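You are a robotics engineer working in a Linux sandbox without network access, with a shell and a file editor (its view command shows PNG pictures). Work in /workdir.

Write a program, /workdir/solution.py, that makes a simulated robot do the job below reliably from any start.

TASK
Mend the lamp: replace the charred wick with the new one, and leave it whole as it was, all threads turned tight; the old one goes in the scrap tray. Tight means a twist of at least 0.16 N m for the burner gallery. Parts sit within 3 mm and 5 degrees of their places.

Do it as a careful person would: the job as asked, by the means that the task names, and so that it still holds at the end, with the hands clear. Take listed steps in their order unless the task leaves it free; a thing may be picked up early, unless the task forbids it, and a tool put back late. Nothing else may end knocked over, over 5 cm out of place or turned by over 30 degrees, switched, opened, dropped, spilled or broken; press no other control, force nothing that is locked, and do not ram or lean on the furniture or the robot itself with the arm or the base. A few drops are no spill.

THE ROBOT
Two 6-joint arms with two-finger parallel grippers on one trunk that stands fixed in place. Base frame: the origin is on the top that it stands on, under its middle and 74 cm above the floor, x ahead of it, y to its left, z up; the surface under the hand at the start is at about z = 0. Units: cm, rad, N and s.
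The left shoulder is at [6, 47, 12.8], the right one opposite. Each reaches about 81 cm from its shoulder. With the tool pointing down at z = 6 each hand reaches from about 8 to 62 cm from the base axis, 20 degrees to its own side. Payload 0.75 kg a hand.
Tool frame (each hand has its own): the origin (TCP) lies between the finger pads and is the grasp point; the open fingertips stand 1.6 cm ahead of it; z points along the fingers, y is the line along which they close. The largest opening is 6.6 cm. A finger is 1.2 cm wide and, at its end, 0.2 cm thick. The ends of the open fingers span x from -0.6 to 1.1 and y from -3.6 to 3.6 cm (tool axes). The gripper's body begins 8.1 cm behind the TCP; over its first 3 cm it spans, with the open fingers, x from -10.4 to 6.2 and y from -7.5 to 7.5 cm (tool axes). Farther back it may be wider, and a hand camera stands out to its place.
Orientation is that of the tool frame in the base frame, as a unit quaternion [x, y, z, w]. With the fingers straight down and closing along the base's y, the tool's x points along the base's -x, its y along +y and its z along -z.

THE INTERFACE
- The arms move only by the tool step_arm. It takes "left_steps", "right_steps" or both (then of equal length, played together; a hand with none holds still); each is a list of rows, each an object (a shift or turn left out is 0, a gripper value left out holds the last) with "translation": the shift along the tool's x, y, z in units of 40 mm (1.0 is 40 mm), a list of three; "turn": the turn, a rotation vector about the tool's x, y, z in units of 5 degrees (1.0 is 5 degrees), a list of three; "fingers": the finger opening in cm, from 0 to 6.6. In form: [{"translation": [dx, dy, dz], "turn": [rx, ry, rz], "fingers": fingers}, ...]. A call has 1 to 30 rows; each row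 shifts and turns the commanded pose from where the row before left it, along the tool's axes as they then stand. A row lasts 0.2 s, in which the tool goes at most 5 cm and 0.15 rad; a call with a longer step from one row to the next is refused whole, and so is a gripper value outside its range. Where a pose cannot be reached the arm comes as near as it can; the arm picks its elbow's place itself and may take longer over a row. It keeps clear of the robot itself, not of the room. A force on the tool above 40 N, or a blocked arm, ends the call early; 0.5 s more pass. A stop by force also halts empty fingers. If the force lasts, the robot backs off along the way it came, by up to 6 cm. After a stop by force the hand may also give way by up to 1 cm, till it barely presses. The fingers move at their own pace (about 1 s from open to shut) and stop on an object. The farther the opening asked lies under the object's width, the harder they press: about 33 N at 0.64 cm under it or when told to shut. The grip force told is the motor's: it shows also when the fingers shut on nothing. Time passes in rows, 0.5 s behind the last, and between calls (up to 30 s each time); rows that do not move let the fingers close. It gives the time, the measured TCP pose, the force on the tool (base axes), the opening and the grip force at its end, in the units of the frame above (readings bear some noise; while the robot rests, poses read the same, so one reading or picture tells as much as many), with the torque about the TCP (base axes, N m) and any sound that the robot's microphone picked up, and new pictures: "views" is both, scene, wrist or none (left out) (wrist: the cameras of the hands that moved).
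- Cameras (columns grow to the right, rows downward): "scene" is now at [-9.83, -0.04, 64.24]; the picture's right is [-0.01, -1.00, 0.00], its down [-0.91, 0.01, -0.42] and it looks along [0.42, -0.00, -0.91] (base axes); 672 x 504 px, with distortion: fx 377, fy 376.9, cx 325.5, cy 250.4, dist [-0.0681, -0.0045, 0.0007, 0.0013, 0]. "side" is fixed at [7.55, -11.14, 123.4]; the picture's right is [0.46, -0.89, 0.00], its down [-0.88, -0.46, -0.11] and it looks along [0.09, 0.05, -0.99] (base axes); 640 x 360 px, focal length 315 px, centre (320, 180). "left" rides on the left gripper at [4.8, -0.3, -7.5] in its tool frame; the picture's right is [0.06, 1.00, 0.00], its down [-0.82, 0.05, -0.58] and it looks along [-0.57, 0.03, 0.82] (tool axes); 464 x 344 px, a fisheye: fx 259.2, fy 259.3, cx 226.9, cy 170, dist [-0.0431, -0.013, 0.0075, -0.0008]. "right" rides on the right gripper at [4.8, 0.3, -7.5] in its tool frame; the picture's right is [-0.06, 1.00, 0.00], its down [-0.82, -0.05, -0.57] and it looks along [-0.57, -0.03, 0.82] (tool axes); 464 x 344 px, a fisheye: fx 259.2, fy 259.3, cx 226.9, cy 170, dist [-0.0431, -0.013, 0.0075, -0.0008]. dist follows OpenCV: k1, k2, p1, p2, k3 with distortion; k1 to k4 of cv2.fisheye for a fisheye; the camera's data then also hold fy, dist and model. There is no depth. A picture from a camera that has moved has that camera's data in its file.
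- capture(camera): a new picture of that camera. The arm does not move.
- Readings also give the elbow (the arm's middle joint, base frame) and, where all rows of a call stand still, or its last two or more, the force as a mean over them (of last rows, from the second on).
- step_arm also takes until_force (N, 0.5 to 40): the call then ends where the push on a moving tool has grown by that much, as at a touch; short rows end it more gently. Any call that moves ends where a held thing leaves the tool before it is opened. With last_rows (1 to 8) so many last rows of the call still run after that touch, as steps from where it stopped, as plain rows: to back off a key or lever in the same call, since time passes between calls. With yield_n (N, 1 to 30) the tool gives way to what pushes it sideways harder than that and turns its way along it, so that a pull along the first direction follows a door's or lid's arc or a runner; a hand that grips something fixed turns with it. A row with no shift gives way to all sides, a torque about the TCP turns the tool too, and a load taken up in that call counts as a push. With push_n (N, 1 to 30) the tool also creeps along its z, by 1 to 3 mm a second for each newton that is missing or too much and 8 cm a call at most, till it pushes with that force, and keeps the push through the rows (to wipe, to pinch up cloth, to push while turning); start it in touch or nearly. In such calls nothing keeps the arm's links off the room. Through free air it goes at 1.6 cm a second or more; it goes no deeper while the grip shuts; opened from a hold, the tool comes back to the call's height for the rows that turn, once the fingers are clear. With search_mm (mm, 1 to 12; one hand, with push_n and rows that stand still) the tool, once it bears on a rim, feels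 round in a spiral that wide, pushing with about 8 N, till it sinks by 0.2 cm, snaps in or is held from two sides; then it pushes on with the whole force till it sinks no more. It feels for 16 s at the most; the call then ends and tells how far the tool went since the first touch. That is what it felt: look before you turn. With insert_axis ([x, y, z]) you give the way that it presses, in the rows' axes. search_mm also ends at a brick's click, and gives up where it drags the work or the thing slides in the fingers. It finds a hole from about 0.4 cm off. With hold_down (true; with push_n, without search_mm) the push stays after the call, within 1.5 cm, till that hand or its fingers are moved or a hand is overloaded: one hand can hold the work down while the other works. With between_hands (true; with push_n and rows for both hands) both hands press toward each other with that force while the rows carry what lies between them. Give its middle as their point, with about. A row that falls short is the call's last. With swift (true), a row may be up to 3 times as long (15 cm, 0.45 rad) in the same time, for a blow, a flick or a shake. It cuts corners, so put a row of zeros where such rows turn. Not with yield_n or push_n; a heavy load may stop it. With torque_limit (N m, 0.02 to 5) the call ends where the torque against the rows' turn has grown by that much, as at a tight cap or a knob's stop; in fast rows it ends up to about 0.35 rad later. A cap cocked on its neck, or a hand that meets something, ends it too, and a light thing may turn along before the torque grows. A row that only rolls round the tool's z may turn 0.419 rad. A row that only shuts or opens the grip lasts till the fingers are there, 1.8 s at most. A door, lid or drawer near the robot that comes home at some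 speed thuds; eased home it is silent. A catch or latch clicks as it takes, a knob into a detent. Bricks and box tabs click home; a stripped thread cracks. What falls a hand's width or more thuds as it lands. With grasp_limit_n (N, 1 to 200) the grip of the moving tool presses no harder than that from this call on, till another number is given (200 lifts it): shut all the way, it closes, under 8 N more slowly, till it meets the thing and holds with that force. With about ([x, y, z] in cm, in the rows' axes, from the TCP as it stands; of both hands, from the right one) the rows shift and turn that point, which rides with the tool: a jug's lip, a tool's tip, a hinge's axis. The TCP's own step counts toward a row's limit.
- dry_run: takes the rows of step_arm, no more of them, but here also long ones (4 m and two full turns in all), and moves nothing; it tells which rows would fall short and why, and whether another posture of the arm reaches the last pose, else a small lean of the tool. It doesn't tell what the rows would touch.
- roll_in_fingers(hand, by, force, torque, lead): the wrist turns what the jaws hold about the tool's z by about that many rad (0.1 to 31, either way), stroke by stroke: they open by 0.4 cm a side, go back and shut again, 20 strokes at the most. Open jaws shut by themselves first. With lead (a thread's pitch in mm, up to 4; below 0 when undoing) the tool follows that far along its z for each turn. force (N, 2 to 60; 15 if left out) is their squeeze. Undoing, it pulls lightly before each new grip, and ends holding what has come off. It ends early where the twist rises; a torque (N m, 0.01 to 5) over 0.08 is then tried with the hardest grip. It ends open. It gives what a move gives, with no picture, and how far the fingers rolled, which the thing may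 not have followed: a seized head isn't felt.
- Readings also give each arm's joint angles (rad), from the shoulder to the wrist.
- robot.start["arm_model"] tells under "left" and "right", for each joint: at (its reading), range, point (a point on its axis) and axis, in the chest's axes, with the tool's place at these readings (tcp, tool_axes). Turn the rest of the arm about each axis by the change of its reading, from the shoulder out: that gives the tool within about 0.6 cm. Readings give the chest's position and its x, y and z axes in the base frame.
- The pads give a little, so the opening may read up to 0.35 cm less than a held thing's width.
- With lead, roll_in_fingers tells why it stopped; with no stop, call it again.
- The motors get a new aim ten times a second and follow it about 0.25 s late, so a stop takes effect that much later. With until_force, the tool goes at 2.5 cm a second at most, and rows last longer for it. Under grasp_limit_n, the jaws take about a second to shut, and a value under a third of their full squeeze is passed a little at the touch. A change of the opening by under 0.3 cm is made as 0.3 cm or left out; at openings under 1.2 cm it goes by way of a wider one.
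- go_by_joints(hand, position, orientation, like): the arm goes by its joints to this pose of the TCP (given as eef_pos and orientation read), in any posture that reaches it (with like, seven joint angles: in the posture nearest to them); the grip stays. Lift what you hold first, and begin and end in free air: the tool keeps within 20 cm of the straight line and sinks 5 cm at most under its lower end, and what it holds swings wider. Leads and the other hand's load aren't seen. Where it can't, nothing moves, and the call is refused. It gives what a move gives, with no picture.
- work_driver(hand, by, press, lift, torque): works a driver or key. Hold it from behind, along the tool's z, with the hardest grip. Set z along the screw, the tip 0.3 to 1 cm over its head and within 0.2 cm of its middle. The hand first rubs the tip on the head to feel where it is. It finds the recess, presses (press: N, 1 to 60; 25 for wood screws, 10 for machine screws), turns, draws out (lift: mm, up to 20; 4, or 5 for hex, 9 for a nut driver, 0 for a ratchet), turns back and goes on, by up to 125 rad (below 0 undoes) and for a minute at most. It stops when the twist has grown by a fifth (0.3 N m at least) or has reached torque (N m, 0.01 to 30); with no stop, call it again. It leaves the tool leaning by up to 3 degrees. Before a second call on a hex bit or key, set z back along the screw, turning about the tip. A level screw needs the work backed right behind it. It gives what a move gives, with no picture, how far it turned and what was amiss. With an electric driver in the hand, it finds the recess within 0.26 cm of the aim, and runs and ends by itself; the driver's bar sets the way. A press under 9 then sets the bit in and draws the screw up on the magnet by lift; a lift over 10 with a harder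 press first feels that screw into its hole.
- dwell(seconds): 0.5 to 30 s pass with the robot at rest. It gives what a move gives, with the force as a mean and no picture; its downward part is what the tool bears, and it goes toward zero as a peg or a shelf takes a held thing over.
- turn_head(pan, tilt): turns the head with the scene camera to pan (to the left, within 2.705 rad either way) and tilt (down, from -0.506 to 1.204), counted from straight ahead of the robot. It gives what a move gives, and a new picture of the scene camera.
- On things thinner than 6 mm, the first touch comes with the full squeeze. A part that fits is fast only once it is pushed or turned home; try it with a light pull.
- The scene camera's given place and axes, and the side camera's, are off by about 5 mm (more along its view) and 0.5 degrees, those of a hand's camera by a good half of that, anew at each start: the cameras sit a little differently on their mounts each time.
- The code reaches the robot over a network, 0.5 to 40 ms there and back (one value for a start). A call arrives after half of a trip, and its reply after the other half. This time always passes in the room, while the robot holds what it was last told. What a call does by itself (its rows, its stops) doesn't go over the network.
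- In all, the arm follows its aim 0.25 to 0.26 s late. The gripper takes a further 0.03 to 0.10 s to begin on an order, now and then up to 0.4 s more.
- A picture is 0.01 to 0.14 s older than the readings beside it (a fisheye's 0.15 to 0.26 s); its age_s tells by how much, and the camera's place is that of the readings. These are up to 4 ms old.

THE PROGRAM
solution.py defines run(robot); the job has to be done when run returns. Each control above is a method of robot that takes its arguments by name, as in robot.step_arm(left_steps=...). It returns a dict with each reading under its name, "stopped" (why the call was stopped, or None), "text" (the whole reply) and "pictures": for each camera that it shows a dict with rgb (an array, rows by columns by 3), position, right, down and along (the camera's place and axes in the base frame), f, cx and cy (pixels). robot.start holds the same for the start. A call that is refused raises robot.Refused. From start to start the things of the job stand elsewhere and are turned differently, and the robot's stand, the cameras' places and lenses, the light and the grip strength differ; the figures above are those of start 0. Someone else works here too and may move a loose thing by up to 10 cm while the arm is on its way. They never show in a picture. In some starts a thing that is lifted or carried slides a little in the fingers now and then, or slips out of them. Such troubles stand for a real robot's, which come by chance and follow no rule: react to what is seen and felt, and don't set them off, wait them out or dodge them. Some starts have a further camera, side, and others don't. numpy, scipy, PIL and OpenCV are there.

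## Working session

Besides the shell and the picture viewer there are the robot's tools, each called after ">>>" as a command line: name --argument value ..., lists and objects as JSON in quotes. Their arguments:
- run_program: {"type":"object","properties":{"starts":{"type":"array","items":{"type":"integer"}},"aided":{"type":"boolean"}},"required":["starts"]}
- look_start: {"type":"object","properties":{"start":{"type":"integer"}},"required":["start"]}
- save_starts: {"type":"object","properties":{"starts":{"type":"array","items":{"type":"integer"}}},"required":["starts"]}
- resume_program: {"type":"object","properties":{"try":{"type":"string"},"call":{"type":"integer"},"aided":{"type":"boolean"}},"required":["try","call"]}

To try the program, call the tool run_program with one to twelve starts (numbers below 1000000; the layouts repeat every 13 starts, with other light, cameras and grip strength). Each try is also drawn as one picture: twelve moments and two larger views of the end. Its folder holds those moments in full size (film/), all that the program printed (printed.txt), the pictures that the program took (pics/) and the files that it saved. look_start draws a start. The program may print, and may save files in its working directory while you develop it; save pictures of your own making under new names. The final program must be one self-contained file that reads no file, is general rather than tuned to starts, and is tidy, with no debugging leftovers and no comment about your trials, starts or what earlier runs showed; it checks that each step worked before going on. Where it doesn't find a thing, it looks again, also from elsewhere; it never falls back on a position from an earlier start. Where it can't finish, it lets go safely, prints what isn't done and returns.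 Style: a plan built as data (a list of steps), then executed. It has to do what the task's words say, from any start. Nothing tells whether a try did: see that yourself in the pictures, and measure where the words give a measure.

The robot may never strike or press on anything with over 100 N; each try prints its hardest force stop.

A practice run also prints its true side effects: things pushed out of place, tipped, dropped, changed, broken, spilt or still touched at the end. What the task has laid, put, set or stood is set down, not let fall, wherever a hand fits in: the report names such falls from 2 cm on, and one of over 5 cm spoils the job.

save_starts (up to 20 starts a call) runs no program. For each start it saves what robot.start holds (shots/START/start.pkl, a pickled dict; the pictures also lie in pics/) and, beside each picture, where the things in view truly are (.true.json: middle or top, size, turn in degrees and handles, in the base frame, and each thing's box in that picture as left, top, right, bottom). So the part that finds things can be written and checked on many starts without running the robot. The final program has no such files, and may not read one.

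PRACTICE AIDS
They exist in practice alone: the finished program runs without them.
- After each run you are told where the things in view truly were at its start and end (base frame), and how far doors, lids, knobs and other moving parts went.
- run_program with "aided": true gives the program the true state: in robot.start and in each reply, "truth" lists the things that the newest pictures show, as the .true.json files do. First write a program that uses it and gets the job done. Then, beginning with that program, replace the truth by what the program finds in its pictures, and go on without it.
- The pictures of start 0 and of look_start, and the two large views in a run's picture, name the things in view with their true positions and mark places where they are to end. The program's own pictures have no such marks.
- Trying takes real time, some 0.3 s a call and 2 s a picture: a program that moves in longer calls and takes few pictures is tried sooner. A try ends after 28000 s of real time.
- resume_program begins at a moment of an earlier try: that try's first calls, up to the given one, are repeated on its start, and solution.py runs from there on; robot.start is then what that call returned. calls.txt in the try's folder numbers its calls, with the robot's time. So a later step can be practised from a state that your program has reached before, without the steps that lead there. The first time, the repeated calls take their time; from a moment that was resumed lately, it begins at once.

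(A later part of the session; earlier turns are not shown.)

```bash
        """How far (a vector) and by how many degrees a part on the lamp sits off its place."""
        arm, middle = self.right, part.shape.height / 2
        for view in [None] * (part is not SHADE) + LAMP_VIEWS[:1] + LAMP_VIEWS[:1:-1]:
            picture = self.view_lamp(arm, self.lamp.foot, *view) if view else arm.look()
            if picture is None:
                continue
            lamp = self.see_lamp(arm, picture)
            if part is SHADE:
                cover = [(each.shape, lamp.moved(each.home * lamp.axis)) for each in (SHADE, GALLERY)]
                self.lamp = fit_shape(picture, BASE, lamp, cover, 6, (1, 1, 0.05), 0.2).upright(13.5)
                seen = fit_shape(picture, part.shape, self.seat_of(part), [(BASE, self.lamp)], 8, (1, 1, 0.05), 3)
            else:
                seen = self.see_part(part, picture)
            if seen and seen.share > 0.55:
                return seen.at(middle) - self.seat_of(part).at(middle), degrees_between(seen.axis, UP)
        raise Trouble(f'the {part.name} is not seen on the lamp')

    def stroke(self, sense):
        """Take the gallery with the wrist rolled right back; gives a function that turns it to an angle."""
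        arm = self.right
        self.steady_lamp()
        for _ in range(2):
            before, frame = self.lamp, tool_frame(arm.chain.heading(self.lamp.foot), 0, -sense * STROKE)
            self.travel(arm, self.seat_of(GALLERY).at(GALLERY.grip + STAND_OFF), frame)
            self.see_lamp(arm, arm.look())
            if norm(self.lamp.foot - before.foot) < 1.5:
                break
        self.grip(GALLERY, self.seat_of(GALLERY), frame)
        (place, frame), unwound, height = arm.pose(), self.unwound, self.seat_of(GALLERY).foot[2]

        def turn_to(angle):
            self.unwound = unwound - sense * angle
            rise = self.seat_of(GALLERY).foot[2] - height
            arm.follow(arm.line(place + rise * UP, frame @ turn_by(np.radians(sense * angle) * UP), 1.5), learn=False)
            return sense * arm.torque[2]

        return turn_to

    # ------------------------------------------------------------ the steps

    def survey(self):
        self.scan(Picture(self.robot.start['pictures']['scene']))
        for arm in (self.left, self.right):
            arm.jaws(OPEN)
            self.stand_clear(arm)
        for picture in self.overviews():
            self.scan(picture)
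            if self.lamp and self.tray and NEW_WICK in self.loose:
                return
        raise Trouble('the lamp, the scrap tray and the new wick are not all found')

    def calibrate(self, side):
        """Look at the lamp from several sides to learn how the arm truly stands."""
        arm, views, landmark = getattr(self, side), [], self.lamp.at(18)
        for view in LAMP_VIEWS:
            picture = self.view_lamp(arm, landmark, *view)
            if picture is None:
                continue
            if not views:
                arm.find_mount(picture)
                picture = arm.placed(picture)
            guesses = [Pose(flat(landmark) + rise * UP, UP) for rise in (0, -1.5, 1.5)]
            seen = sight(picture, WHOLE_LAMP, guesses, 4 if views else 7, (), 1.0, 6)
            if seen.share > 0.6:
                views.append((arm.q, Pose(seen.at(18), seen.axis).into(*arm.pose())))
                found = arm.calibrate(views, landmark)
        if len(views) < 3:
            raise Trouble(f'the {side} camera does not see the lamp')
        if arm is self.right:
            self.lamp = Pose(flat(found), UP)
        self.stand_clear(arm)

    def steady_lamp(self):
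        """Press the open left fingers on the lamp's foot, astride its stem, unless they still press there."""
        arm = self.left
        if self.steadied and norm(self.steadied[0] - self.lamp.foot) < 0.8 and self.steadied[1] is arm.order:
            return
        self.free_lamp()
        for _ in range(2):
            place, frame = self.way_to_foot()
            self.travel(arm, place, frame)
            foot = self.see_lamp(arm, arm.look()).upright(4).foot
            if norm(foot - self.lamp.foot) < 2.5:
                break
            self.lamp = Pose(flat(foot), UP)
        place = foot + HOLD_HEIGHT * UP - HOLD_SHORT * flat(frame[:, 2]) / norm(frame[:2, 2]) - frame @ FINGERTIP
        self.steadied = (self.lamp.foot, None)
        arm.move(place + 0.5 * UP - 2.5 * frame[:, 2], frame, within=0.15)
        arm.move(place + 0.7 * UP, frame, pace=0.5, within=0.12)
        if abs(arm.feel_down(place, frame, -0.6, 0.8)) > 0.6:
            raise Trouble("the left fingers do not meet the lamp's foot")
        for share in (0.5, 0.8, 1.0):
            arm.press(arm.pose()[0] * UP + flat(place), frame, -share * HOLD_FORCE * UP)
        if arm.force[2] < 0.6 * HOLD_FORCE:
            raise Trouble("the left fingers do not press on the lamp's foot")
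        self.steadied = (self.lamp.foot, arm.order)

    def free_lamp(self):
        arm = self.left
        if self.steadied:
            self.steadied = None
            arm.relax()
            place, frame = arm.pose()
            arm.move(place + 0.5 * UP - 2.5 * frame[:, 2], frame, pace=0.5, learn=False)
            arm.move(place - 7 * frame[:, 2], frame)

    def leave_lamp(self):
        self.free_lamp()
        self.stand_clear(self.left)

    def put_aside(self, part):
        self.fetch(part)
        self.scan(next(self.overviews()))
        self.set_down(self.free_spot())
        if not self.locate(part, self.right.look()):
            raise Trouble(f'the {part.name} does not stand where it was put')

    def unscrew(self, part):
        """Turn the gallery off its thread, and lift it."""
        while part in self.mounted:
            if self.unwound > 360 * (THREAD_TURNS + 4):
                raise Trouble('the gallery does not come off its thread')
            turn_to = self.stroke(-1)
            for angle in [10, 20] + list(range(30, 2 * STROKE + 1, 30)):
                if turn_to(angle) > 1.2:
                    raise Trouble('the gallery resists')
            pose = Pose(self.right.pose()[0] - part.grip * UP, UP)
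            if self.unwound < 360 * THREAD_TURNS + 60 or not self.lift(part, pose, 12):
                self.let_go()

    def scrap(self, part):
        """Stand a part in the middle of the scrap tray, unless it is seen in it."""
        for _ in range(3):
            if part in self.loose:
                seen = self.locate(part, self.view_tray())
                if seen and norm(flat(seen.foot) - self.tray[0]) < 2.5:
                    return
            self.fetch(part)
            self.view_tray()
            self.set_down(self.tray[0] + TRAY_FLOOR * UP)
        raise Trouble(f'the {part.name} is not seen in the scrap tray')

    def put_on(self, part):
        """Seat a part on the lamp and measure how it sits; if badly, seat it anew."""
        aside = np.zeros(3)
        for _ in range(3):
            self.fetch(part)
            if part is GALLERY:
                self.unwound = 360 * THREAD_TURNS
            if part is SPREADER:
                self.steady_lamp()
            self.seat(part, aside)
            if part is SPREADER:
                self.snap_home()
            self.let_go()
            off, tilt = self.misfit(part)
            print(f'  it sits {10 * norm(off):.1f} mm and {tilt:.1f} degrees off its place')
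            if norm(off) < part.slack and tilt < 3:
                return
            aside -= np.clip(flat(off), -0.25, 0.25)
        if norm(off) > 0.3 or tilt > 5:
            raise Trouble(f'the {part.name} does not sit in its place')

    def tighten(self, part):
        """Screw the gallery down till the twist has grown by TIGHT over what it takes to run."""
        running, twist = [], 0.0
        while twist < TIGHT:
            if self.unwound < -360 * 3:
                raise Trouble('the gallery does not get tight')
            turn_to, angle = self.stroke(1), 0
            while angle < 2 * STROKE and twist < TIGHT:
                angle += 10 if twist < 0.1 and angle > 8 else 2
                running.append(turn_to(angle))
                twist = running[-1] - np.clip(np.median(running), 0.1, 0.2)
            self.let_go()
        early, self.unwound = self.unwound > 360, 0.0
        off, tilt = self.misfit(part)
        print(f'  the twist is {twist:.2f} N m; it sits {10 * norm(off):.1f} mm and {tilt:.1f} degrees off its place')
        if early or norm(off) > 0.3 or tilt > 5:
            raise Trouble('the gallery has stuck before its seat')

    def finish(self):
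        self.stand_clear(self.right)

    # ------------------------------------------------------------ troubles

    def recover(self):
        """After a trouble: get the right hand free, with or without its part, and look the bench over."""
        arm, part = self.right, self.held
        arm.relax()
        if part and arm.opening < part.width - 0.8:
            self.note(part, loose=Pose(flat(self.pose_of(part).foot), UP))
        if not (self.held and self.lift(part, self.pose_of(part))) and arm.opening < OPEN - 0.2:
            self.let_go()
        if self.steadied:
            self.steadied = (self.lamp.foot, None)
        self.scan(next(self.overviews()))

    def put_held_down(self):
        if self.held:
            self.set_down(self.free_spot())


PLAN = [
    ('find the things', Job.survey),
    ('gauge the right arm', Job.calibrate, 'right'),
    ('gauge the left arm', Job.calibrate, 'left'),
    ('take the shade off', Job.put_aside, SHADE),
    ('take the chimney off', Job.put_aside, CHIMNEY),
    ("hold the lamp's foot", Job.steady_lamp),
    ('pull the flame spreader out', Job.put_aside, SPREADER),
    ('unscrew the burner gallery', Job.unscrew, GALLERY),
    ('put the burner gallery aside', Job.put_aside, GALLERY),
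    ('put the charred wick in the scrap tray', Job.scrap, OLD_WICK),
    ('fit the new wick', Job.put_on, NEW_WICK),
    ('put the burner gallery on', Job.put_on, GALLERY),
    ('screw the burner gallery tight', Job.tighten, GALLERY),
    ('press the flame spreader in', Job.put_on, SPREADER),
    ("let go of the lamp's foot", Job.leave_lamp),
    ('put the chimney on', Job.put_on, CHIMNEY),
    ('put the shade on', Job.put_on, SHADE),
    ('see that the charred wick is still in the tray', Job.scrap, OLD_WICK),
    ('stand clear', Job.finish),
]
GIVING_UP = [
    ('put down what is in the hand', Job.put_held_down),
    ("let go of the lamp's foot", Job.leave_lamp),
    ('stand clear', Job.finish),
]
ATTEMPTS = 4


def tried(job, action, *arguments):
    try:
        action(job, *arguments)
        return True
    except (Trouble, job.robot.Refused) as trouble:
        print(f'  {trouble}')
        return False


def carry_out(job, title, action, *arguments):
    """Do one step, with fresh attempts where it fails; tells whether it is done."""
    print(title)
    for _ in range(ATTEMPTS):
        if tried(job, action, *arguments):
            return True
        tried(job, Job.recover)
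    return False


def run(robot):
    job = Job(robot)
    for index, step in enumerate(PLAN):
        if not carry_out(job, *step):
            for last_step in GIVING_UP:
                carry_out(job, *last_step)
            print('NOT DONE:', '; '.join(title for title, *_ in PLAN[index:]))
            return
    print('The lamp is mended.')
E
python - <<'E'
s=open('/workdir/src/c_things.py').read()
s=s.replace("""    leans: tuple      # leans of the tool that suit it, best first
""","""    leans: tuple      # leans of the tool that suit it, best first
    slack: float = 0.3    # cm off its seat from which it is seated anew
""")
s=s.replace("leans=(25, 32, 40))","leans=(25, 32, 40), slack=0.2)").replace("grip=7.7","grip=7.5")
s=s.replace("leans=(20, 28, 36))","leans=(20, 28, 36), slack=0.25)")
open('/workdir/src/c_things.py','w').write(s)
E
cat dev/mock.py
```

```text
"""kinematic dry run of the plan on saved starts"""
from lib import *
import os, time, traceback
P=load_src(); UP=P.UP; norm=np.linalg.norm
def shot(s):
    st=pickle.load(open(f'/workdir/shots/{s}/start.pkl','rb'))
    return st,{t['name']:t for f in glob.glob(f'/workdir/shots/{s}/pics/*.true.json') for t in json.load(open(f))['things']}
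class Robot:
    class Refused(Exception): pass
    def __init__(self,st): self.start=st
def scanned(s,job,st,tr,fresh=False):
    f=f'/workdir/shots/{s}/scan.pkl'
    if fresh or not os.path.exists(f):
        job.scan(P.Picture(st['pictures']['scene']))
        w=job.loose.get(P.NEW_WICK)
        pickle.dump((job.lamp and job.lamp.foot,job.bench,job.leaflet,job.tray,job.holder,w and w.foot),open(f,'wb'))
    lamp,job.bench,job.leaflet,job.tray,job.holder,w=pickle.load(open(f,'rb'))
    job.lamp=None if lamp is None else P.Pose(lamp,UP)
    if w is not None: job.loose[P.NEW_WICK]=P.Pose(w,UP)
S=dict(rows=0,log=[])
def follow(self,path,learn=True):
    S['rows']+=len(path)+4.5; self.q=self.order=path[-1].copy()
def jaws(self,o,squeeze=200):
    self.opening=o if o else (S['part'].width if self.side=='right' else 0); S['rows']+=12
def feel(self,goal,frame,way,touch,beyond,lag=.35,step=.25):
    past=0 if way[2]<0 else beyond+.1
    self.follow(self.line(goal+past*way,frame,step)); return past
P.Arm.follow=follow; P.Arm.jaws=jaws; P.Arm.look=lambda s:None; P.Arm.feel=feel
P.Job.see_lamp=lambda s,a,p:s.lamp
P.Job.see_part=lambda s,part,*a,**k:s.pose_of(part)
P.Job.snap_home=lambda s:None; P.Job.check_seated=lambda *a:None
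_grip=P.Job.grip
def grip(s,part,*a): S['part']=part; _grip(s,part,*a)
P.Job.grip=grip
_route=P.plan_route
def route(arm,goal,room,load):
    t=time.time(); S['last']=(arm,goal,room,load); r=_route(arm,goal,room,load)
    path=np.array(P.eased_path(arm.q,r,1.0)); g=room.clearance(*arm.chain.balls(path,arm.opening,load))
    S['log'].append(f"{arm.side[0]}{len(r)}:{g.min():.1f}/{time.time()-t:.1f}s"); return r
P.plan_route=route
_spot=P.Job.free_spot
def spot(s):
    r=_spot(s); S['log'].append(f'spot({r[0]:.0f},{r[1]:.0f})'); return r
P.Job.free_spot=spot
_way=P.Job.way_to
def way(s,part,pose):
    f=_way(s,part,pose); S['log'].append(f"way(l{np.degrees(np.arccos(-f[2,2])):.0f},s{(np.degrees(np.arctan2(-f[0,1],f[1,1]))-s.right.chain.heading(pose.foot)):.0f})"); return f
P.Job.way_to=way
def play(s,verbose=True,fresh=False,change=None):
    st,tr=shot(s); job=P.Job(Robot(st)); scanned(s,job,st,tr,fresh); S['job']=job; S['rows']=0
    e=lambda a,n:None if a is None else (a[:2]-np.array(tr[n]['centre'][:2])).round(1) if n in tr else a[:2]
    w=job.loose.get(P.NEW_WICK)
    print('START',s,'lamp',job.lamp and job.lamp.foot[:2],e(job.lamp and job.lamp.foot,'lamp base'),'wick',e(w and w.foot,'new wick'),'tray',e(job.tray and job.tray[0],'scrap tray'),'holder',e(job.holder,'wooden holder'),'leaflet',job.leaflet)
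    if w is None: job.loose[P.NEW_WICK]=P.Pose(P.flat(tr['new wick']['centre']),UP)
    if job.tray is None: job.tray=[P.flat(tr['scrap tray']['centre']),tr['scrap tray']['yaw']]
    if change: change(job)
    for title,action,*args in P.PLAN:
        S['log']=[]
        try:
            if action is P.Job.survey:
                for a in (job.left,job.right): job.stand_clear(a)
            elif action is P.Job.calibrate:
                a=getattr(job,args[0]); n=0
                for back,height,lean,roll in P.CALIBRATION_VIEWS:
                    h=a.chain.heading(job.lamp.foot); fr=P.tool_frame(h,lean,roll)
                    pl=job.lamp.foot+height*UP-np.outer(back+np.arange(0,12,2),P.level(h)); fine=job.ease(a,pl,np.array([fr]*len(pl)),job.room(a))>2
                    if fine.any(): job.travel(a,pl[fine.argmax()],fr); n+=1
                S['log'].append(f'views={n}'); job.stand_clear(a)
            elif action is P.Job.tighten:
                job.stroke(1,9.5); job.let_go()
            else: action(job,*args)
        except P.Trouble as t:
            print('  FAIL',title,t,' '.join(S['log'])); return False
        if verbose: print('  ',title[:28].ljust(28),' '.join(S['log']))
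    print('   ok',int(S['rows']*.2),'s'); return True
if __name__=='__main__':
    for s in sys.argv[2:]: play(int(s),'v' in sys.argv[1],'f' in sys.argv[1])
```

```bash
cd /workdir && ls -la . src dev && wc -l src/*.py && cat src/a_geometry.py src/b_vision.py
```

```text
.:
total 112
drwxr-xr-x  9 agent agent  4096 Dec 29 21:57 .
drwxr-xr-x 22 root  root   4096 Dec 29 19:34 ..
drwxr-xr-x  2 agent agent  4096 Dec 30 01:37 dev
drwxr-xr-x  2 agent agent  4096 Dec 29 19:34 pics
drwxr-xr-x 51 agent agent  4096 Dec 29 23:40 runs
drwxr-xr-x 35 agent agent  4096 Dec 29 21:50 shots
-rw-r--r--  1 agent agent 76181 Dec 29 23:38 solution.py
drwxr-xr-x  2 agent agent  4096 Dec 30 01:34 src
drwxr-xr-x  3 agent agent  4096 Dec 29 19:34 start0
drwxr-xr-x  2 agent agent  4096 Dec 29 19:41 view

dev:
total 82812
drwxr-xr-x 2 agent agent     4096 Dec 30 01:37 .
drwxr-xr-x 9 agent agent     4096 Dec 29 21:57 ..
-rw-r--r-- 1 agent agent      457 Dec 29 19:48 M0.pkl
-rw-r--r-- 1 agent agent     1464 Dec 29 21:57 b1.py
-rw-r--r-- 1 agent agent     2842 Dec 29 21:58 b2.py
-rw-r--r-- 1 agent agent     2209 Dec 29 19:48 ba.py
-rw-r--r-- 1 agent agent     1352 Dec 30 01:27 ba2.py
-rw-r--r-- 1 agent agent     1618 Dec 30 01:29 ba3.py
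-rw-r--r-- 1 agent agent     1369 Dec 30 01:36 ba4.py
-rw-r--r-- 1 agent agent     6254 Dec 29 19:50 base.py
-rw-r--r-- 1 agent agent     2002 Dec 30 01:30 bench.py
-rwxr-xr-x 1 agent agent      133 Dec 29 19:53 build.sh
-rw-r--r-- 1 agent agent      491 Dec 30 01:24 crop.py
-rw-r--r-- 1 agent agent     1777 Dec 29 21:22 devrun.py
-rw-r--r-- 1 agent agent     1309 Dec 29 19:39 e1.py
-rw-r--r-- 1 agent agent     2318 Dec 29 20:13 e10.py
-rw-r--r-- 1 agent agent     1467 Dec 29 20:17 e11.py
-rw-r--r-- 1 agent agent      942 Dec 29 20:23 e12.py
-rw-r--r-- 1 agent agent     1101 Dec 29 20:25 e13.py
-rw-r--r-- 1 agent agent     1836 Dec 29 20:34 e14.py
-rw-r--r-- 1 agent agent     2270 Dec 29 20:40 e15.py
-rw-r--r-- 1 agent agent     1681 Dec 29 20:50 e16.py
-rw-r--r-- 1 agent agent     2110 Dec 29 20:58 e17.py
-rw-r--r-- 1 agent agent     2441 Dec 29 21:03 e18.py
-rw-r--r-- 1 agent agent     1097 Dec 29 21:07 e19.py
-rw-r--r-- 1 agent agent     1008 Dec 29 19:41 e2.py
-rw-r--r-- 1 agent agent     1672 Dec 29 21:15 e20.py
-rw-r--r-- 1 agent agent      580 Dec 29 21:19 e21.py
-rw-r--r-- 1 agent agent     1114 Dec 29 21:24 e22.py
-rw-r--r-- 1 agent agent      288 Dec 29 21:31 e23.py
-rw-r--r-- 1 agent agent     1183 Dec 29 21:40 e24.py
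-rw-r--r-- 1 agent agent      460 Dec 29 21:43 e25.py
-rw-r--r-- 1 agent agent     1256 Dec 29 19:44 e3.py
-rw-r--r-- 1 agent agent     1132 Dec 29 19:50 e4.py
-rw-r--r-- 1 agent agent     2808 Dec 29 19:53 e5.py
-rw-r--r-- 1 agent agent     2552 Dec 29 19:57 e6.py
-rw-r--r-- 1 agent agent     1039 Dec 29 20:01 e7.py
-rw-r--r-- 1 agent agent      743 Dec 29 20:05 e8.py
-rw-r--r-- 1 agent agent      508 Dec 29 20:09 e9.py
-rw-r--r-- 1 agent agent     1102 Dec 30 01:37 ev.py
-rw-r--r-- 1 agent agent     2447 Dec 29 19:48 fing.pkl
-rw-r--r-- 1 agent agent     3293 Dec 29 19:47 fingfit.py
-rw-r--r-- 1 agent agent    12004 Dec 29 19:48 fit.py
-rw-r--r-- 1 agent agent     1214 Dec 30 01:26 h1.py
-rw-r--r-- 1 agent agent     5266 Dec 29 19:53 hand.py
-rw-r--r-- 1 agent agent     5530 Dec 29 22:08 harness.py
-rw-r--r-- 1 agent agent      712 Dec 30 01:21 k1.py
-rw-r--r-- 1 agent agent      619 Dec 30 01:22 k2.py
-rw-r--r-- 1 agent agent      470 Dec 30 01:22 k3.py
-rw-r--r-- 1 agent agent      610 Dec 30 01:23 k4.py
-rw-r--r-- 1 agent agent      660 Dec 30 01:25 k5.py
-rw-r--r-- 1 agent agent     6426 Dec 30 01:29 lib.py
-rw-r--r-- 1 agent agent     1007 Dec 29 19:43 look1.py
-rw-r--r-- 1 agent agent     1464 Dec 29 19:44 look2.py
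-rw-r--r-- 1 agent agent     1097 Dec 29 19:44 look3.py
-rw-r--r-- 1 agent agent     2203 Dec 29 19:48 look4.py
-rw-r--r-- 1 agent agent     2357 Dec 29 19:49 look5.py
-rw-r--r-- 1 agent agent      754 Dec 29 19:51 look6.py
-rw-r--r-- 1 agent agent   159744 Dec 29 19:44 mask0.npy
-rw-r--r-- 1 agent agent      458 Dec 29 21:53 mix.py
-rwxr-xr-x 1 agent agent      320 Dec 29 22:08 mk.sh
-rw-r--r-- 1 agent agent     4273 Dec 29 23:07 mock.py
-rw-r--r-- 1 agent agent      712 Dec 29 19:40 mont.py
-rw-r--r-- 1 agent agent      460 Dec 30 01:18 mv.py
-rw-r--r-- 1 agent agent 84306089 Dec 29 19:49 obs0.pkl
-rw-r--r-- 1 agent agent     1003 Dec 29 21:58 s1.py
-rw-r--r-- 1 agent agent     1333 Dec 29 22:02 s2.py
-rw-r--r-- 1 agent agent      903 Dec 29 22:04 s3.py
-rw-r--r-- 1 agent agent     1869 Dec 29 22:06 s4.py
-rw-r--r-- 1 agent agent      901 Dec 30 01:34 sh1.py
-rw-r--r-- 1 agent agent      486 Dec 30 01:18 show.py
-rw-r--r-- 1 agent agent       46 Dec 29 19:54 sol.py
-rw-r--r-- 1 agent agent      892 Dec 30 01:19 t.py
-rw-r--r-- 1 agent agent     1238 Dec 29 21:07 u14.py
-rw-r--r-- 1 agent agent     2532 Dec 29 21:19 u21.py

src:
total 96
drwxr-xr-x 2 agent agent  4096 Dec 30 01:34 .
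drwxr-xr-x 9 agent agent  4096 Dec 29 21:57 ..
-rw-r--r-- 1 agent agent  3512 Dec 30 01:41 a_geometry.py
-rw-r--r-- 1 agent agent 17854 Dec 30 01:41 b_vision.py
-rw-r--r-- 1 agent agent  3598 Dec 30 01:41 c_things.py
-rw-r--r-- 1 agent agent 14900 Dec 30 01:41 d_arm.py
-rw-r--r-- 1 agent agent  6191 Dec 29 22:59 e_room.py
-rw-r--r-- 1 agent agent 32920 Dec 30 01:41 f_job.py
  112 src/a_geometry.py
  331 src/b_vision.py
   60 src/c_things.py
  271 src/d_arm.py
  126 src/e_room.py
  664 src/f_job.py
 1564 total
import copy
from dataclasses import dataclass

import cv2
import numpy as np
from scipy.sparse import csr_matrix
from scipy.sparse.csgraph import dijkstra
from scipy.spatial import ConvexHull
from scipy.spatial.distance import cdist
from scipy.spatial.transform import Rotation

UP = np.array([0.0, 0.0, 1.0])
norm = np.linalg.norm


class Trouble(Exception):
    """A step did not work."""


# ---------------------------------------------------------------- geometry

def turn_by(vector):
    return Rotation.from_rotvec(vector).as_matrix()


def turn_of(matrix):
    return Rotation.from_matrix(matrix).as_rotvec()


def turn_onto(a, b):
    """The least rotation that takes the unit vector a to b."""
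    c = np.cross(a, b)
    return turn_by(c * np.arctan2(norm(c), a @ b) / max(norm(c), 1e-12))


def degrees_between(a, b):
    return np.degrees(np.arctan2(norm(np.cross(a, b)), a @ b))


def level(azimuth):
    """The level unit vector at an azimuth in degrees."""
    return np.array([np.cos(np.radians(azimuth)), np.sin(np.radians(azimuth)), 0.0])


def flat(point):
    return np.array([point[0], point[1], 0.0])


def tool_frame(azimuth, lean, roll=0.0):
    """Fingers that lean from straight down toward an azimuth and roll about themselves (degrees)."""
    return Rotation.from_euler('ZYZ', [azimuth, 180 - lean, roll], degrees=True).as_matrix()


def frame_along(axis):
    x = np.cross([0, 1, 0] if abs(axis[1]) < 0.9 else [1, 0, 0], axis)
    x /= norm(x)
    return np.c_[x, np.cross(axis, x), axis]


def disc_points(centre, radius, step):
    """A level grid of points round a centre."""
    ticks = np.arange(-(radius // step), radius // step + 1) * step
    grid = np.stack(np.meshgrid(ticks, ticks, [0.0]), -1).reshape(-1, 3)
    return centre + grid[norm(grid, axis=1) <= radius + 1e-6]


def depth_in(sides, points):
    """How far points lie inside a convex figure, given as ConvexHull gives its sides; negative outside."""
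    size = sides.shape[1] - 1
    return -(points[..., :size] @ sides[:, :size].T + sides[:, size]).max(-1)


def least_squares(residuals, x, robust, rounds, scale):
    """Gauss-Newton; outliers among the first `robust` residuals count less."""
    for _ in range(rounds):
        r = residuals(x)
        jac = np.stack([(residuals(x + 1e-5 * e) - r) * 1e5 for e in np.eye(len(x))], 1)
        weight = np.ones(len(r))
        weight[:robust] = 1 / (1 + (r[:robust] / scale) ** 2)
        x = x - np.linalg.solve((jac.T * weight) @ jac + 1e-6 * np.eye(len(x)), (jac.T * weight) @ r)
    return x


@dataclass
class Pose:
    """Where a round thing is: the middle of its foot, and its axis."""
    foot: np.ndarray
    axis: np.ndarray

    def at(self, height):
        return self.foot + height * self.axis

    def moved(self, shift):
        return Pose(self.foot + shift, self.axis)

    def upright(self, height):
        """The upright pose that shares with this one the point at a height on its axis."""
        return Pose(self.at(height) - height * UP, UP)

    def tipped(self, turn, height):
        """This pose, turned about the point at a height on its axis."""
        axis = turn_by(turn) @ self.axis
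        return Pose(self.at(height) - height * axis, axis)

    def out_of(self, origin, frame):
        """This pose, given in a frame, in the frame's parent."""
        return Pose(origin + frame @ self.foot, frame @ self.axis)

    def into(self, origin, frame):
        return Pose(frame.T @ (self.foot - origin), frame.T @ self.axis)


# ---------------------------------------------------------------- cameras and outlines

class Picture:
    """A picture with its camera's place and lens."""

    def __init__(self, data):
        self.rgb = data['rgb']
        self.place = np.array(data['position'], float)
        self.frame = Rotation.from_matrix(np.array([data['right'], data['down'], data['along']]).T).as_matrix()
        self.focal = np.array([data['f'], data.get('fy', data['f'])])
        self.centre = np.array([data['cx'], data['cy']])
        self.fisheye = data.get('model') == 'fisheye'
        self.dist = np.array(data.get('dist', [0] * 5), float)
        self.size = np.array(self.rgb.shape[1::-1])
        self.hidden = np.zeros(self.rgb.shape[:2], bool)

    def seen_from(self, place, frame):
        other = copy.copy(self)
        other.place, other.frame = place, frame
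        return other

    def blurred(self, sigma):
        return cv2.GaussianBlur(self.rgb.astype(np.float32), (0, 0), sigma)

    def _radial(self, square):
        k = self.dist
        if self.fisheye:
            return 1 + square * (k[0] + square * (k[1] + square * (k[2] + square * k[3])))
        return 1 + square * (k[0] + square * (k[1] + square * k[4]))

    def _distort(self, local):
        if self.fisheye:
            r = np.maximum(np.hypot(local[..., 0], local[..., 1]), 1e-9)
            angle = np.arctan2(r, local[..., 2])
            return local[..., :2] * (angle * self._radial(np.minimum(angle, 1.5) ** 2) / r)[..., None]
        x, y = np.moveaxis(local[..., :2] / np.maximum(local[..., 2:], 1e-3), -1, 0)
        square = x * x + y * y
        gain, (p1, p2) = self._radial(np.minimum(square, 2.5)), self.dist[2:4]
        return np.stack([x * gain + 2 * p1 * x * y + p2 * (square + 2 * x * x),
                         y * gain + 2 * p2 * x * y + p1 * (square + 2 * y * y)], -1)

    def pixels(self, points):
        return self._distort((points - self.place) @ self.frame) * self.focal + self.centre

    def rays(self, pixels):
        bent = (np.asarray(pixels, float) - self.centre) / self.focal
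        if self.fisheye:
            angle = r = np.maximum(norm(bent, axis=-1, keepdims=True), 1e-9)
            for _ in range(10):
                angle = r / self._radial(angle ** 2)
            local = np.concatenate([bent * np.sin(angle) / r, np.cos(angle)], -1)
        else:
            local = np.concatenate([bent, np.ones_like(bent[..., :1])], -1)
            for _ in range(10):
                local[..., :2] += bent - self._distort(local)
        return local / norm(local, axis=-1, keepdims=True) @ self.frame.T

    def on_level(self, pixels, height):
        rays = self.rays(pixels)
        return self.place + rays * (height - self.place[2]) / np.minimum(rays[..., 2:], -1e-3)

    def shows(self, pixels):
        index = np.clip(np.round(pixels), 0, self.size - 1).astype(int)
        inside = ((pixels > 3) & (pixels < self.size - 4)).all(-1)
        return inside & ~self.hidden[index[..., 1], index[..., 0]]


# An edge between two materials is sought in the difference of their tints (R, G, B).
# Edges of 'vague' surfaces are not used; those of mirroring ones may have either sign.
TINTS = {'plain': (0, 0, 0), 'vague': (0, 0, 0), 'mirror': (0, 0, 0), 'bevel': (0, 0, 0),
         'brass': (1, 0, -1), 'gilt': (1.5, 0.5, -0.5), 'green': (-1, 1, 0), 'blue': (-1.3, -0.3, 0.7),
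         'white': (0.5, 0.5, 0.5), 'dark': (-0.5, -0.5, -0.5)}
MATERIALS = list(TINTS)
TINT = np.array(list(TINTS.values()), float)
VAGUE = MATERIALS.index('vague')
MIRRORING = [MATERIALS.index('mirror'), MATERIALS.index('bevel')]
GREY = np.full(3, 3 ** -0.5)


class Shape:
    """A turned body. A profile lists (radius, height) corners; a material holds from its corner on."""

    def __init__(self, *profiles):
        self.profiles = profiles
        bands, material = [], 'plain'
        for profile in profiles:
            for a, b in zip(profile, profile[1:]):
                material = a[2] if len(a) > 2 else material
                bands.append((*a[:2], b[0], b[1] + 1e-3 * (abs(b[1] - a[1]) < 1e-3), MATERIALS.index(material)))
        self.bands = np.array(bands)
        self.circles = np.unique([c[:2] for profile in profiles for c in profile if c[0] > 0], axis=0)
        self.radius, self.height = self.circles.max(0)

    def carrying(self, other, height):
        raised = [[(c[0], c[1] + height, *c[2:]) for c in profile] for profile in other.profiles]
        return Shape(*self.profiles, *raised)

    def hit(self, pose, eye, rays):
        """How far each ray goes till it meets the body, and the material there."""
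        frame = frame_along(pose.axis)
        o, d = (eye - pose.foot) @ frame, rays @ frame
        r0, z0, r1, z1, material = self.bands.T
        slope = (r1 - r0) / (z1 - z0)
        wide = r0 + slope * (o[2] - z0)
        a = (d[:, :2] ** 2).sum(1, keepdims=True) - (d[:, 2:] * slope) ** 2
        b = (d[:, :2] @ o[:2])[:, None] - d[:, 2:] * wide * slope
        square = b * b - a * (o[:2] @ o[:2] - wide * wide)
        a = np.where(np.abs(a) < 1e-12, 1e-12, a)
        reach = np.full(a.shape, np.inf)
        for sign in (-1, 1):
            t = (sign * np.sqrt(np.maximum(square, 0)) - b) / a
            along = (o[2] + t * d[:, 2:] - z0) / (z1 - z0)
            reach = np.minimum(reach, np.where((square > 0) & (along >= 0) & (along <= 1) & (t > 0), t, np.inf))
        nearest = reach.min(1)
        return nearest, np.where(np.isfinite(nearest), material[reach.argmin(1)], 0).astype(int)

    def curves(self, eye, spacing):
        """Points and tangents on the circles and silhouettes, `spacing` rad apart as seen from the eye."""
        points, tangents = [], []
        for r, z in self.circles:
            count = int(np.clip(2 * np.pi * r / norm(eye - z * UP) / spacing, 16, 200))
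            a = np.arange(count) * 2 * np.pi / count
            points.append(np.c_[r * np.cos(a), r * np.sin(a), np.full(count, z)])
            tangents.append(np.c_[-np.sin(a), np.cos(a), np.zeros(count)])
        for r0, z0, r1, z1, _ in self.bands:
            cosine = (r0 + (r1 - r0) / (z1 - z0) * (eye[2] - z0)) / max(norm(eye[:2]), 1e-6)
            for sign in (-1, 1) if abs(cosine) < 1 else ():
                out = level(np.degrees(np.arctan2(eye[1], eye[0]) + sign * np.arccos(cosine)))
                start, run = r0 * out + z0 * UP, (r1 - r0) * out + (z1 - z0) * UP
                count = int(norm(np.cross(run, start - eye)) / norm(start - eye) ** 2 / spacing + 0.5)
                points.append(start + (np.arange(count)[:, None] + 0.5) / max(count, 1) * run)
                tangents.append(np.tile(run / norm(run), (count, 1)))
        return np.vstack(points), np.vstack(tangents)


@dataclass
class Edges:
    """Points of an outline: in space, in the picture, their normals there, and what the edge looks like."""
    points: np.ndarray
    pixels: np.ndarray
    normals: np.ndarray
    tints: np.ndarray
    either_sign: np.ndarray

    def only(self, keep):
        return Edges(*(values[keep] for values in vars(self).values()))


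def normals_of(picture, points, tangents):
    along = picture.pixels(points + 0.01 * tangents) - picture.pixels(points)
    return along[..., ::-1] * [1, -1] / np.maximum(norm(along, axis=-1, keepdims=True), 1e-12)


def outline(picture, shape, pose, others=(), gap=4.0):
    """The edges that a shape turns to the camera; `others` are the (shape, pose) round it."""
    frame, eye = frame_along(pose.axis), picture.place
    points, tangents = shape.curves((eye - pose.foot) @ frame, gap / picture.focal[0])
    points, tangents = points @ frame.T + pose.foot, tangents @ frame.T
    reach = norm(points - eye, axis=1)
    open_to_view = shape.hit(pose, eye, (points - eye) / reach[:, None])[0] > reach - 0.15
    points, tangents, reach = points[open_to_view], tangents[open_to_view], reach[open_to_view]
    pixels, normals = picture.pixels(points), normals_of(picture, points, tangents)
    sides, covered = [], np.zeros(len(points), bool)
    for shift in (-0.4, 0.4):
        rays = picture.rays(np.clip(pixels + shift * normals, -100, picture.size + 100))
        depth, material = shape.hit(pose, eye, rays)
        for other, other_pose in others:
            other_depth, other_material = other.hit(other_pose, eye, rays)
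            covered |= other_depth < reach - 0.1
            material, depth = np.where(other_depth < depth, other_material, material), np.minimum(depth, other_depth)
        sides.append(material)
    tints = TINT[sides[1]] - TINT[sides[0]]
    either_sign = np.isin(sides, MIRRORING).any(0) & (norm(tints, axis=1) < 1.2)
    tints[either_sign] = GREY
    usable = (sides[0] != sides[1]) & (np.array(sides) != VAGUE).all(0) & (norm(tints, axis=1) > 0.1) & ~covered
    tints /= np.maximum(norm(tints, axis=1, keepdims=True), 1e-9)
    return Edges(points, pixels, normals, tints, either_sign).only(usable)


def sample(image, pixels):
    pixels = pixels.astype(np.float32)
    return cv2.remap(image, pixels[..., 0], pixels[..., 1], cv2.INTER_CUBIC, borderMode=cv2.BORDER_REPLICATE)


def seek_edges(image, edges, reach, floor=2.0):
    """For each point, the pixel of the best edge within reach along its normal, and its strength (0: none)."""
    shifts = np.arange(-reach - 1, reach + 1.01, 0.5)
    line = edges.pixels[:, None] + shifts[:, None] * edges.normals[:, None]
    aside = edges.normals[:, None, ::-1] * [1, -1]
    values = np.einsum('nsc,nc->ns', sum(sample(image, line + k * aside) for k in (-1.2, 0, 1.2)) / 3, edges.tints)
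    slope = values[:, 2:] - values[:, :-2]
    slope[edges.either_sign] = np.abs(slope[edges.either_sign])
    before, here, after, shifts = slope[:, :-2], slope[:, 1:-1], slope[:, 2:], shifts[2:-2]
    peaks = (here >= before) & (here > after) & (here > floor)
    merit = peaks * np.sqrt(np.abs(here)) * np.exp(-(shifts / reach) ** 2)
    best = np.arange(len(merit)), merit.argmax(1)
    a, b, c, found = before[best], here[best], after[best], peaks[best]
    shift = np.where(found, shifts[best[1]] + 0.25 * (a - c) / np.minimum(a - 2 * b + c, -1e-6), 0)
    return edges.pixels + shift[:, None] * edges.normals, b * found


@dataclass
class Sighting(Pose):
    """A fitted pose, with how many of the outline's points met an edge, and their share."""
    count: int = 0
    share: float = 0.0


def fit_shape(picture, shape, pose, others=(), reach=8, shift=2.0, tilt=5.0):
    """Pull the outline onto the picture's edges; shift (cm) and tilt (degrees) tell how sure the pose is."""
    image, middle = picture.blurred(0.6), 0.7 * shape.height
    first, trust = pose, np.r_[np.ones(3) / np.square(shift), np.ones(2) / np.radians(tilt) ** 2]
    for reach in [r for r in (12, 8, 6, 4, 3) if r <= reach] + [2, 2]:
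        edges = outline(picture, shape, pose, others)
        edges = edges.only(picture.shows(edges.pixels))
        if len(edges.points) < 8:
            return Sighting(first.foot, first.axis)
        targets, strength = seek_edges(image, edges, reach)
        arms = edges.points - pose.at(middle)
        for round_ in range(4):
            points, across = arms + pose.at(middle), frame_along(pose.axis)[:, :2]
            pixels = picture.pixels(points)
            miss = ((targets - pixels) * edges.normals).sum(1)
            pull = np.stack([((picture.pixels(points + 1e-3 * e) - pixels) * edges.normals).sum(1) * 1e3
                             for e in np.eye(3)], 1)
            jac = np.c_[pull, np.cross(arms, pull) @ across]
            weight = np.minimum(strength / 8, 1) / (1 + (miss / max(0.5, reach / (2 + round_))) ** 2) ** 2
            back = np.r_[first.at(middle) - pose.at(middle), np.cross(pose.axis, first.axis) @ across]
            move = np.linalg.solve((jac.T * weight) @ jac + np.diag(trust), (jac.T * weight) @ miss + trust * back)
            turn = turn_by(across @ move[3:])
            arms, axis = arms @ turn.T, turn @ pose.axis
            pose = Pose(pose.at(middle) + move[:3] - middle * axis, axis)
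    met = (strength > 0) & (np.abs(miss) < 1)
    return Sighting(pose.foot, pose.axis, int(met.sum()), float(met.mean()))


def match_scores(picture, edges, shifts, blur):
    """How well an outline meets the picture's edges when it is moved by each of the shifts."""
    image = picture.blurred(blur)
    slopes = np.stack([cv2.Sobel(image, cv2.CV_32F, *way) for way in ((1, 0), (0, 1))], -1) * blur / 8
    pixels = picture.pixels(edges.points + shifts[:, None])
    u, v = np.moveaxis(np.clip(np.round(pixels), 0, picture.size - 1).astype(int), -1, 0)
    slope = np.einsum('snck,nc->snk', slopes[v, u], edges.tints.astype(np.float32))
    across = (slope * edges.normals).sum(-1)
    along = np.abs((slope * edges.normals[:, ::-1] * [1, -1]).sum(-1))
    across = np.where(edges.either_sign, np.abs(across), across) - 0.7 * along
    shown = picture.shows(pixels)
    return (np.clip(across / 6, -1 / 3, 1) * shown).sum(1) / (shown.sum(1) + 1) ** 0.7


def search_shape(picture, shape, pose, radius, others=()):
    """Slide a shape on its level within a radius; the poses where it matches, best first."""
    cell = norm(pose.at(shape.height) - picture.place) / picture.focal[0]
    blur = float(np.clip(shape.radius / cell / 16, 0.8, 2.5))
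    step, patch = 1.3 * blur * cell, max(2.0, 45 * cell)
    found = []
    for centre in disc_points(pose.foot, radius + 0.7 * patch, 1.4 * patch):
        edges = outline(picture, shape, Pose(centre, pose.axis), others, gap=3 * blur)
        shifts = disc_points(np.zeros(3), patch, step)
        shifts = shifts[norm(centre + shifts - pose.foot, axis=1) <= radius]
        if len(shifts) and len(edges.points) >= 8 and picture.shows(edges.pixels).any():
            scores = match_scores(picture, edges, shifts, blur)
            found.append((scores.max(), centre + shifts[scores.argmax()]))
    poses = []
    for _, foot in sorted(found, key=lambda item: -item[0]):
        if all(norm(foot - other.foot) > 0.7 * shape.radius for other in poses):
            poses.append(Pose(foot, pose.axis))
    return poses


def sight(picture, shape, guesses, radius, others=(), shift=0.3, tilt=5.0):
    """The best fit of a shape within a radius of the guessed poses; then it is tried nearer and farther."""
    def best_of(poses, reach):
        fits = [fit_shape(picture, shape, pose, others, reach, shift, tilt) for pose in poses]
        return max(fits, key=lambda fit: fit.share * fit.count ** 0.3, default=Sighting(guesses[0].foot, UP))

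    away = guesses[0].at(shape.height) - picture.place
    keep = 3 if radius > 2.5 else 1
    best = best_of([pose for guess in guesses for pose in search_shape(picture, shape, guess, radius, others)[:keep]],
                   int(np.clip(shape.radius * picture.focal[0] / norm(away) / 6, 3, 12)))
    ray = best.at(shape.height) - picture.place
    return best_of([best.moved(depth * shift * ray / norm(ray)) for depth in (0, -0.6, 0.6, -1.2, 1.2, -1.8, 1.8)], 2)


def top_view(picture, centre, half, height, cell):
    """The picture laid on a level: colours (rows along x), where they are valid, and the places of the cells."""
    ticks = np.arange(-half, half + cell / 2, cell)
    places = flat(centre) + np.stack(np.meshgrid(ticks, ticks, [height], indexing='ij'), -1)[:, :, 0]
    pixels = picture.pixels(places)
    return np.maximum(sample(picture.blurred(0.6), pixels), 0), picture.shows(pixels), places


def find_pattern(picture, patches, centre, radius, height, yaws, cell, bench):
    """Correlate a flat pattern of (x0, x1, y0, y1, brightness) patches with the picture: (score, place, yaw)."""
    half = max(np.hypot(max(map(abs, p[:2])), max(map(abs, p[2:4]))) for p in patches) // cell * cell
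    colours, valid, places = top_view(picture, centre, radius + half, height, cell)
    valid = valid.astype(np.float32)
    light = np.log(colours.min(2) + 20) * valid
    near = (norm(places - centre, axis=2) <= radius) & (depth_in(bench, places) > 4)
    x, y = np.meshgrid(*[np.arange(-half, half + cell / 2, cell)] * 2, indexing='ij')
    best = (0.0, centre, 0.0)
    for yaw in yaws:
        c, s = level(yaw)[:2]
        u, v = c * x + s * y, c * y - s * x
        pattern, mask = np.zeros(x.shape, np.float32), np.zeros(x.shape, np.float32)
        for x0, x1, y0, y1, brightness in patches:
            inside = (u > x0) & (u < x1) & (v > y0) & (v < y1)
            pattern[inside], mask[inside] = brightness, 1
        n, p, pp, i, ii, ip = (cv2.filter2D(image, -1, kernel, borderType=cv2.BORDER_CONSTANT) for image, kernel in (
            (valid, mask), (valid, pattern), (valid, pattern ** 2), (light, mask), (light ** 2, mask), (light, pattern)))
        n = np.maximum(n, 1)
        spread = (np.abs(pp - p * p / n) + 0.1 * mask.sum() * pattern[mask > 0].var()) * (np.abs(ii - i * i / n) + 0.01 * n)
        scores = (ip - i * p / n) / np.sqrt(spread) * np.sqrt(n / mask.sum()) * near
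        if scores.max() > best[0]:
            best = (scores.max(), flat(places.reshape(-1, 3)[scores.argmax()]), yaw)
    return best


def find_bench(picture, centre):
    """The sides of the bench top: the hull of what has the colour that prevails round the centre."""
    colours, valid, places = top_view(picture, centre, 70, 0.0, 1.0)
    total = colours.sum(2) + 1
    hue, near = colours / total[..., None], valid & (norm(places - centre, axis=2) < 25)
    alike = (norm(hue - np.median(hue[near], 0), axis=2) < 0.03) & (np.abs(np.log(total / np.median(total[near]))) < 0.5)
    alike = cv2.morphologyEx((alike & valid).astype(np.uint8), cv2.MORPH_OPEN, np.ones((3, 3), np.uint8))
    labels = cv2.connectedComponents(alike)[1]
    sizes = np.bincount(labels[near], minlength=labels.max() + 1)
    sizes[0] = 0
    return ConvexHull(places[sizes[labels] > 0.1 * sizes.max()][:, :2]).equations
```

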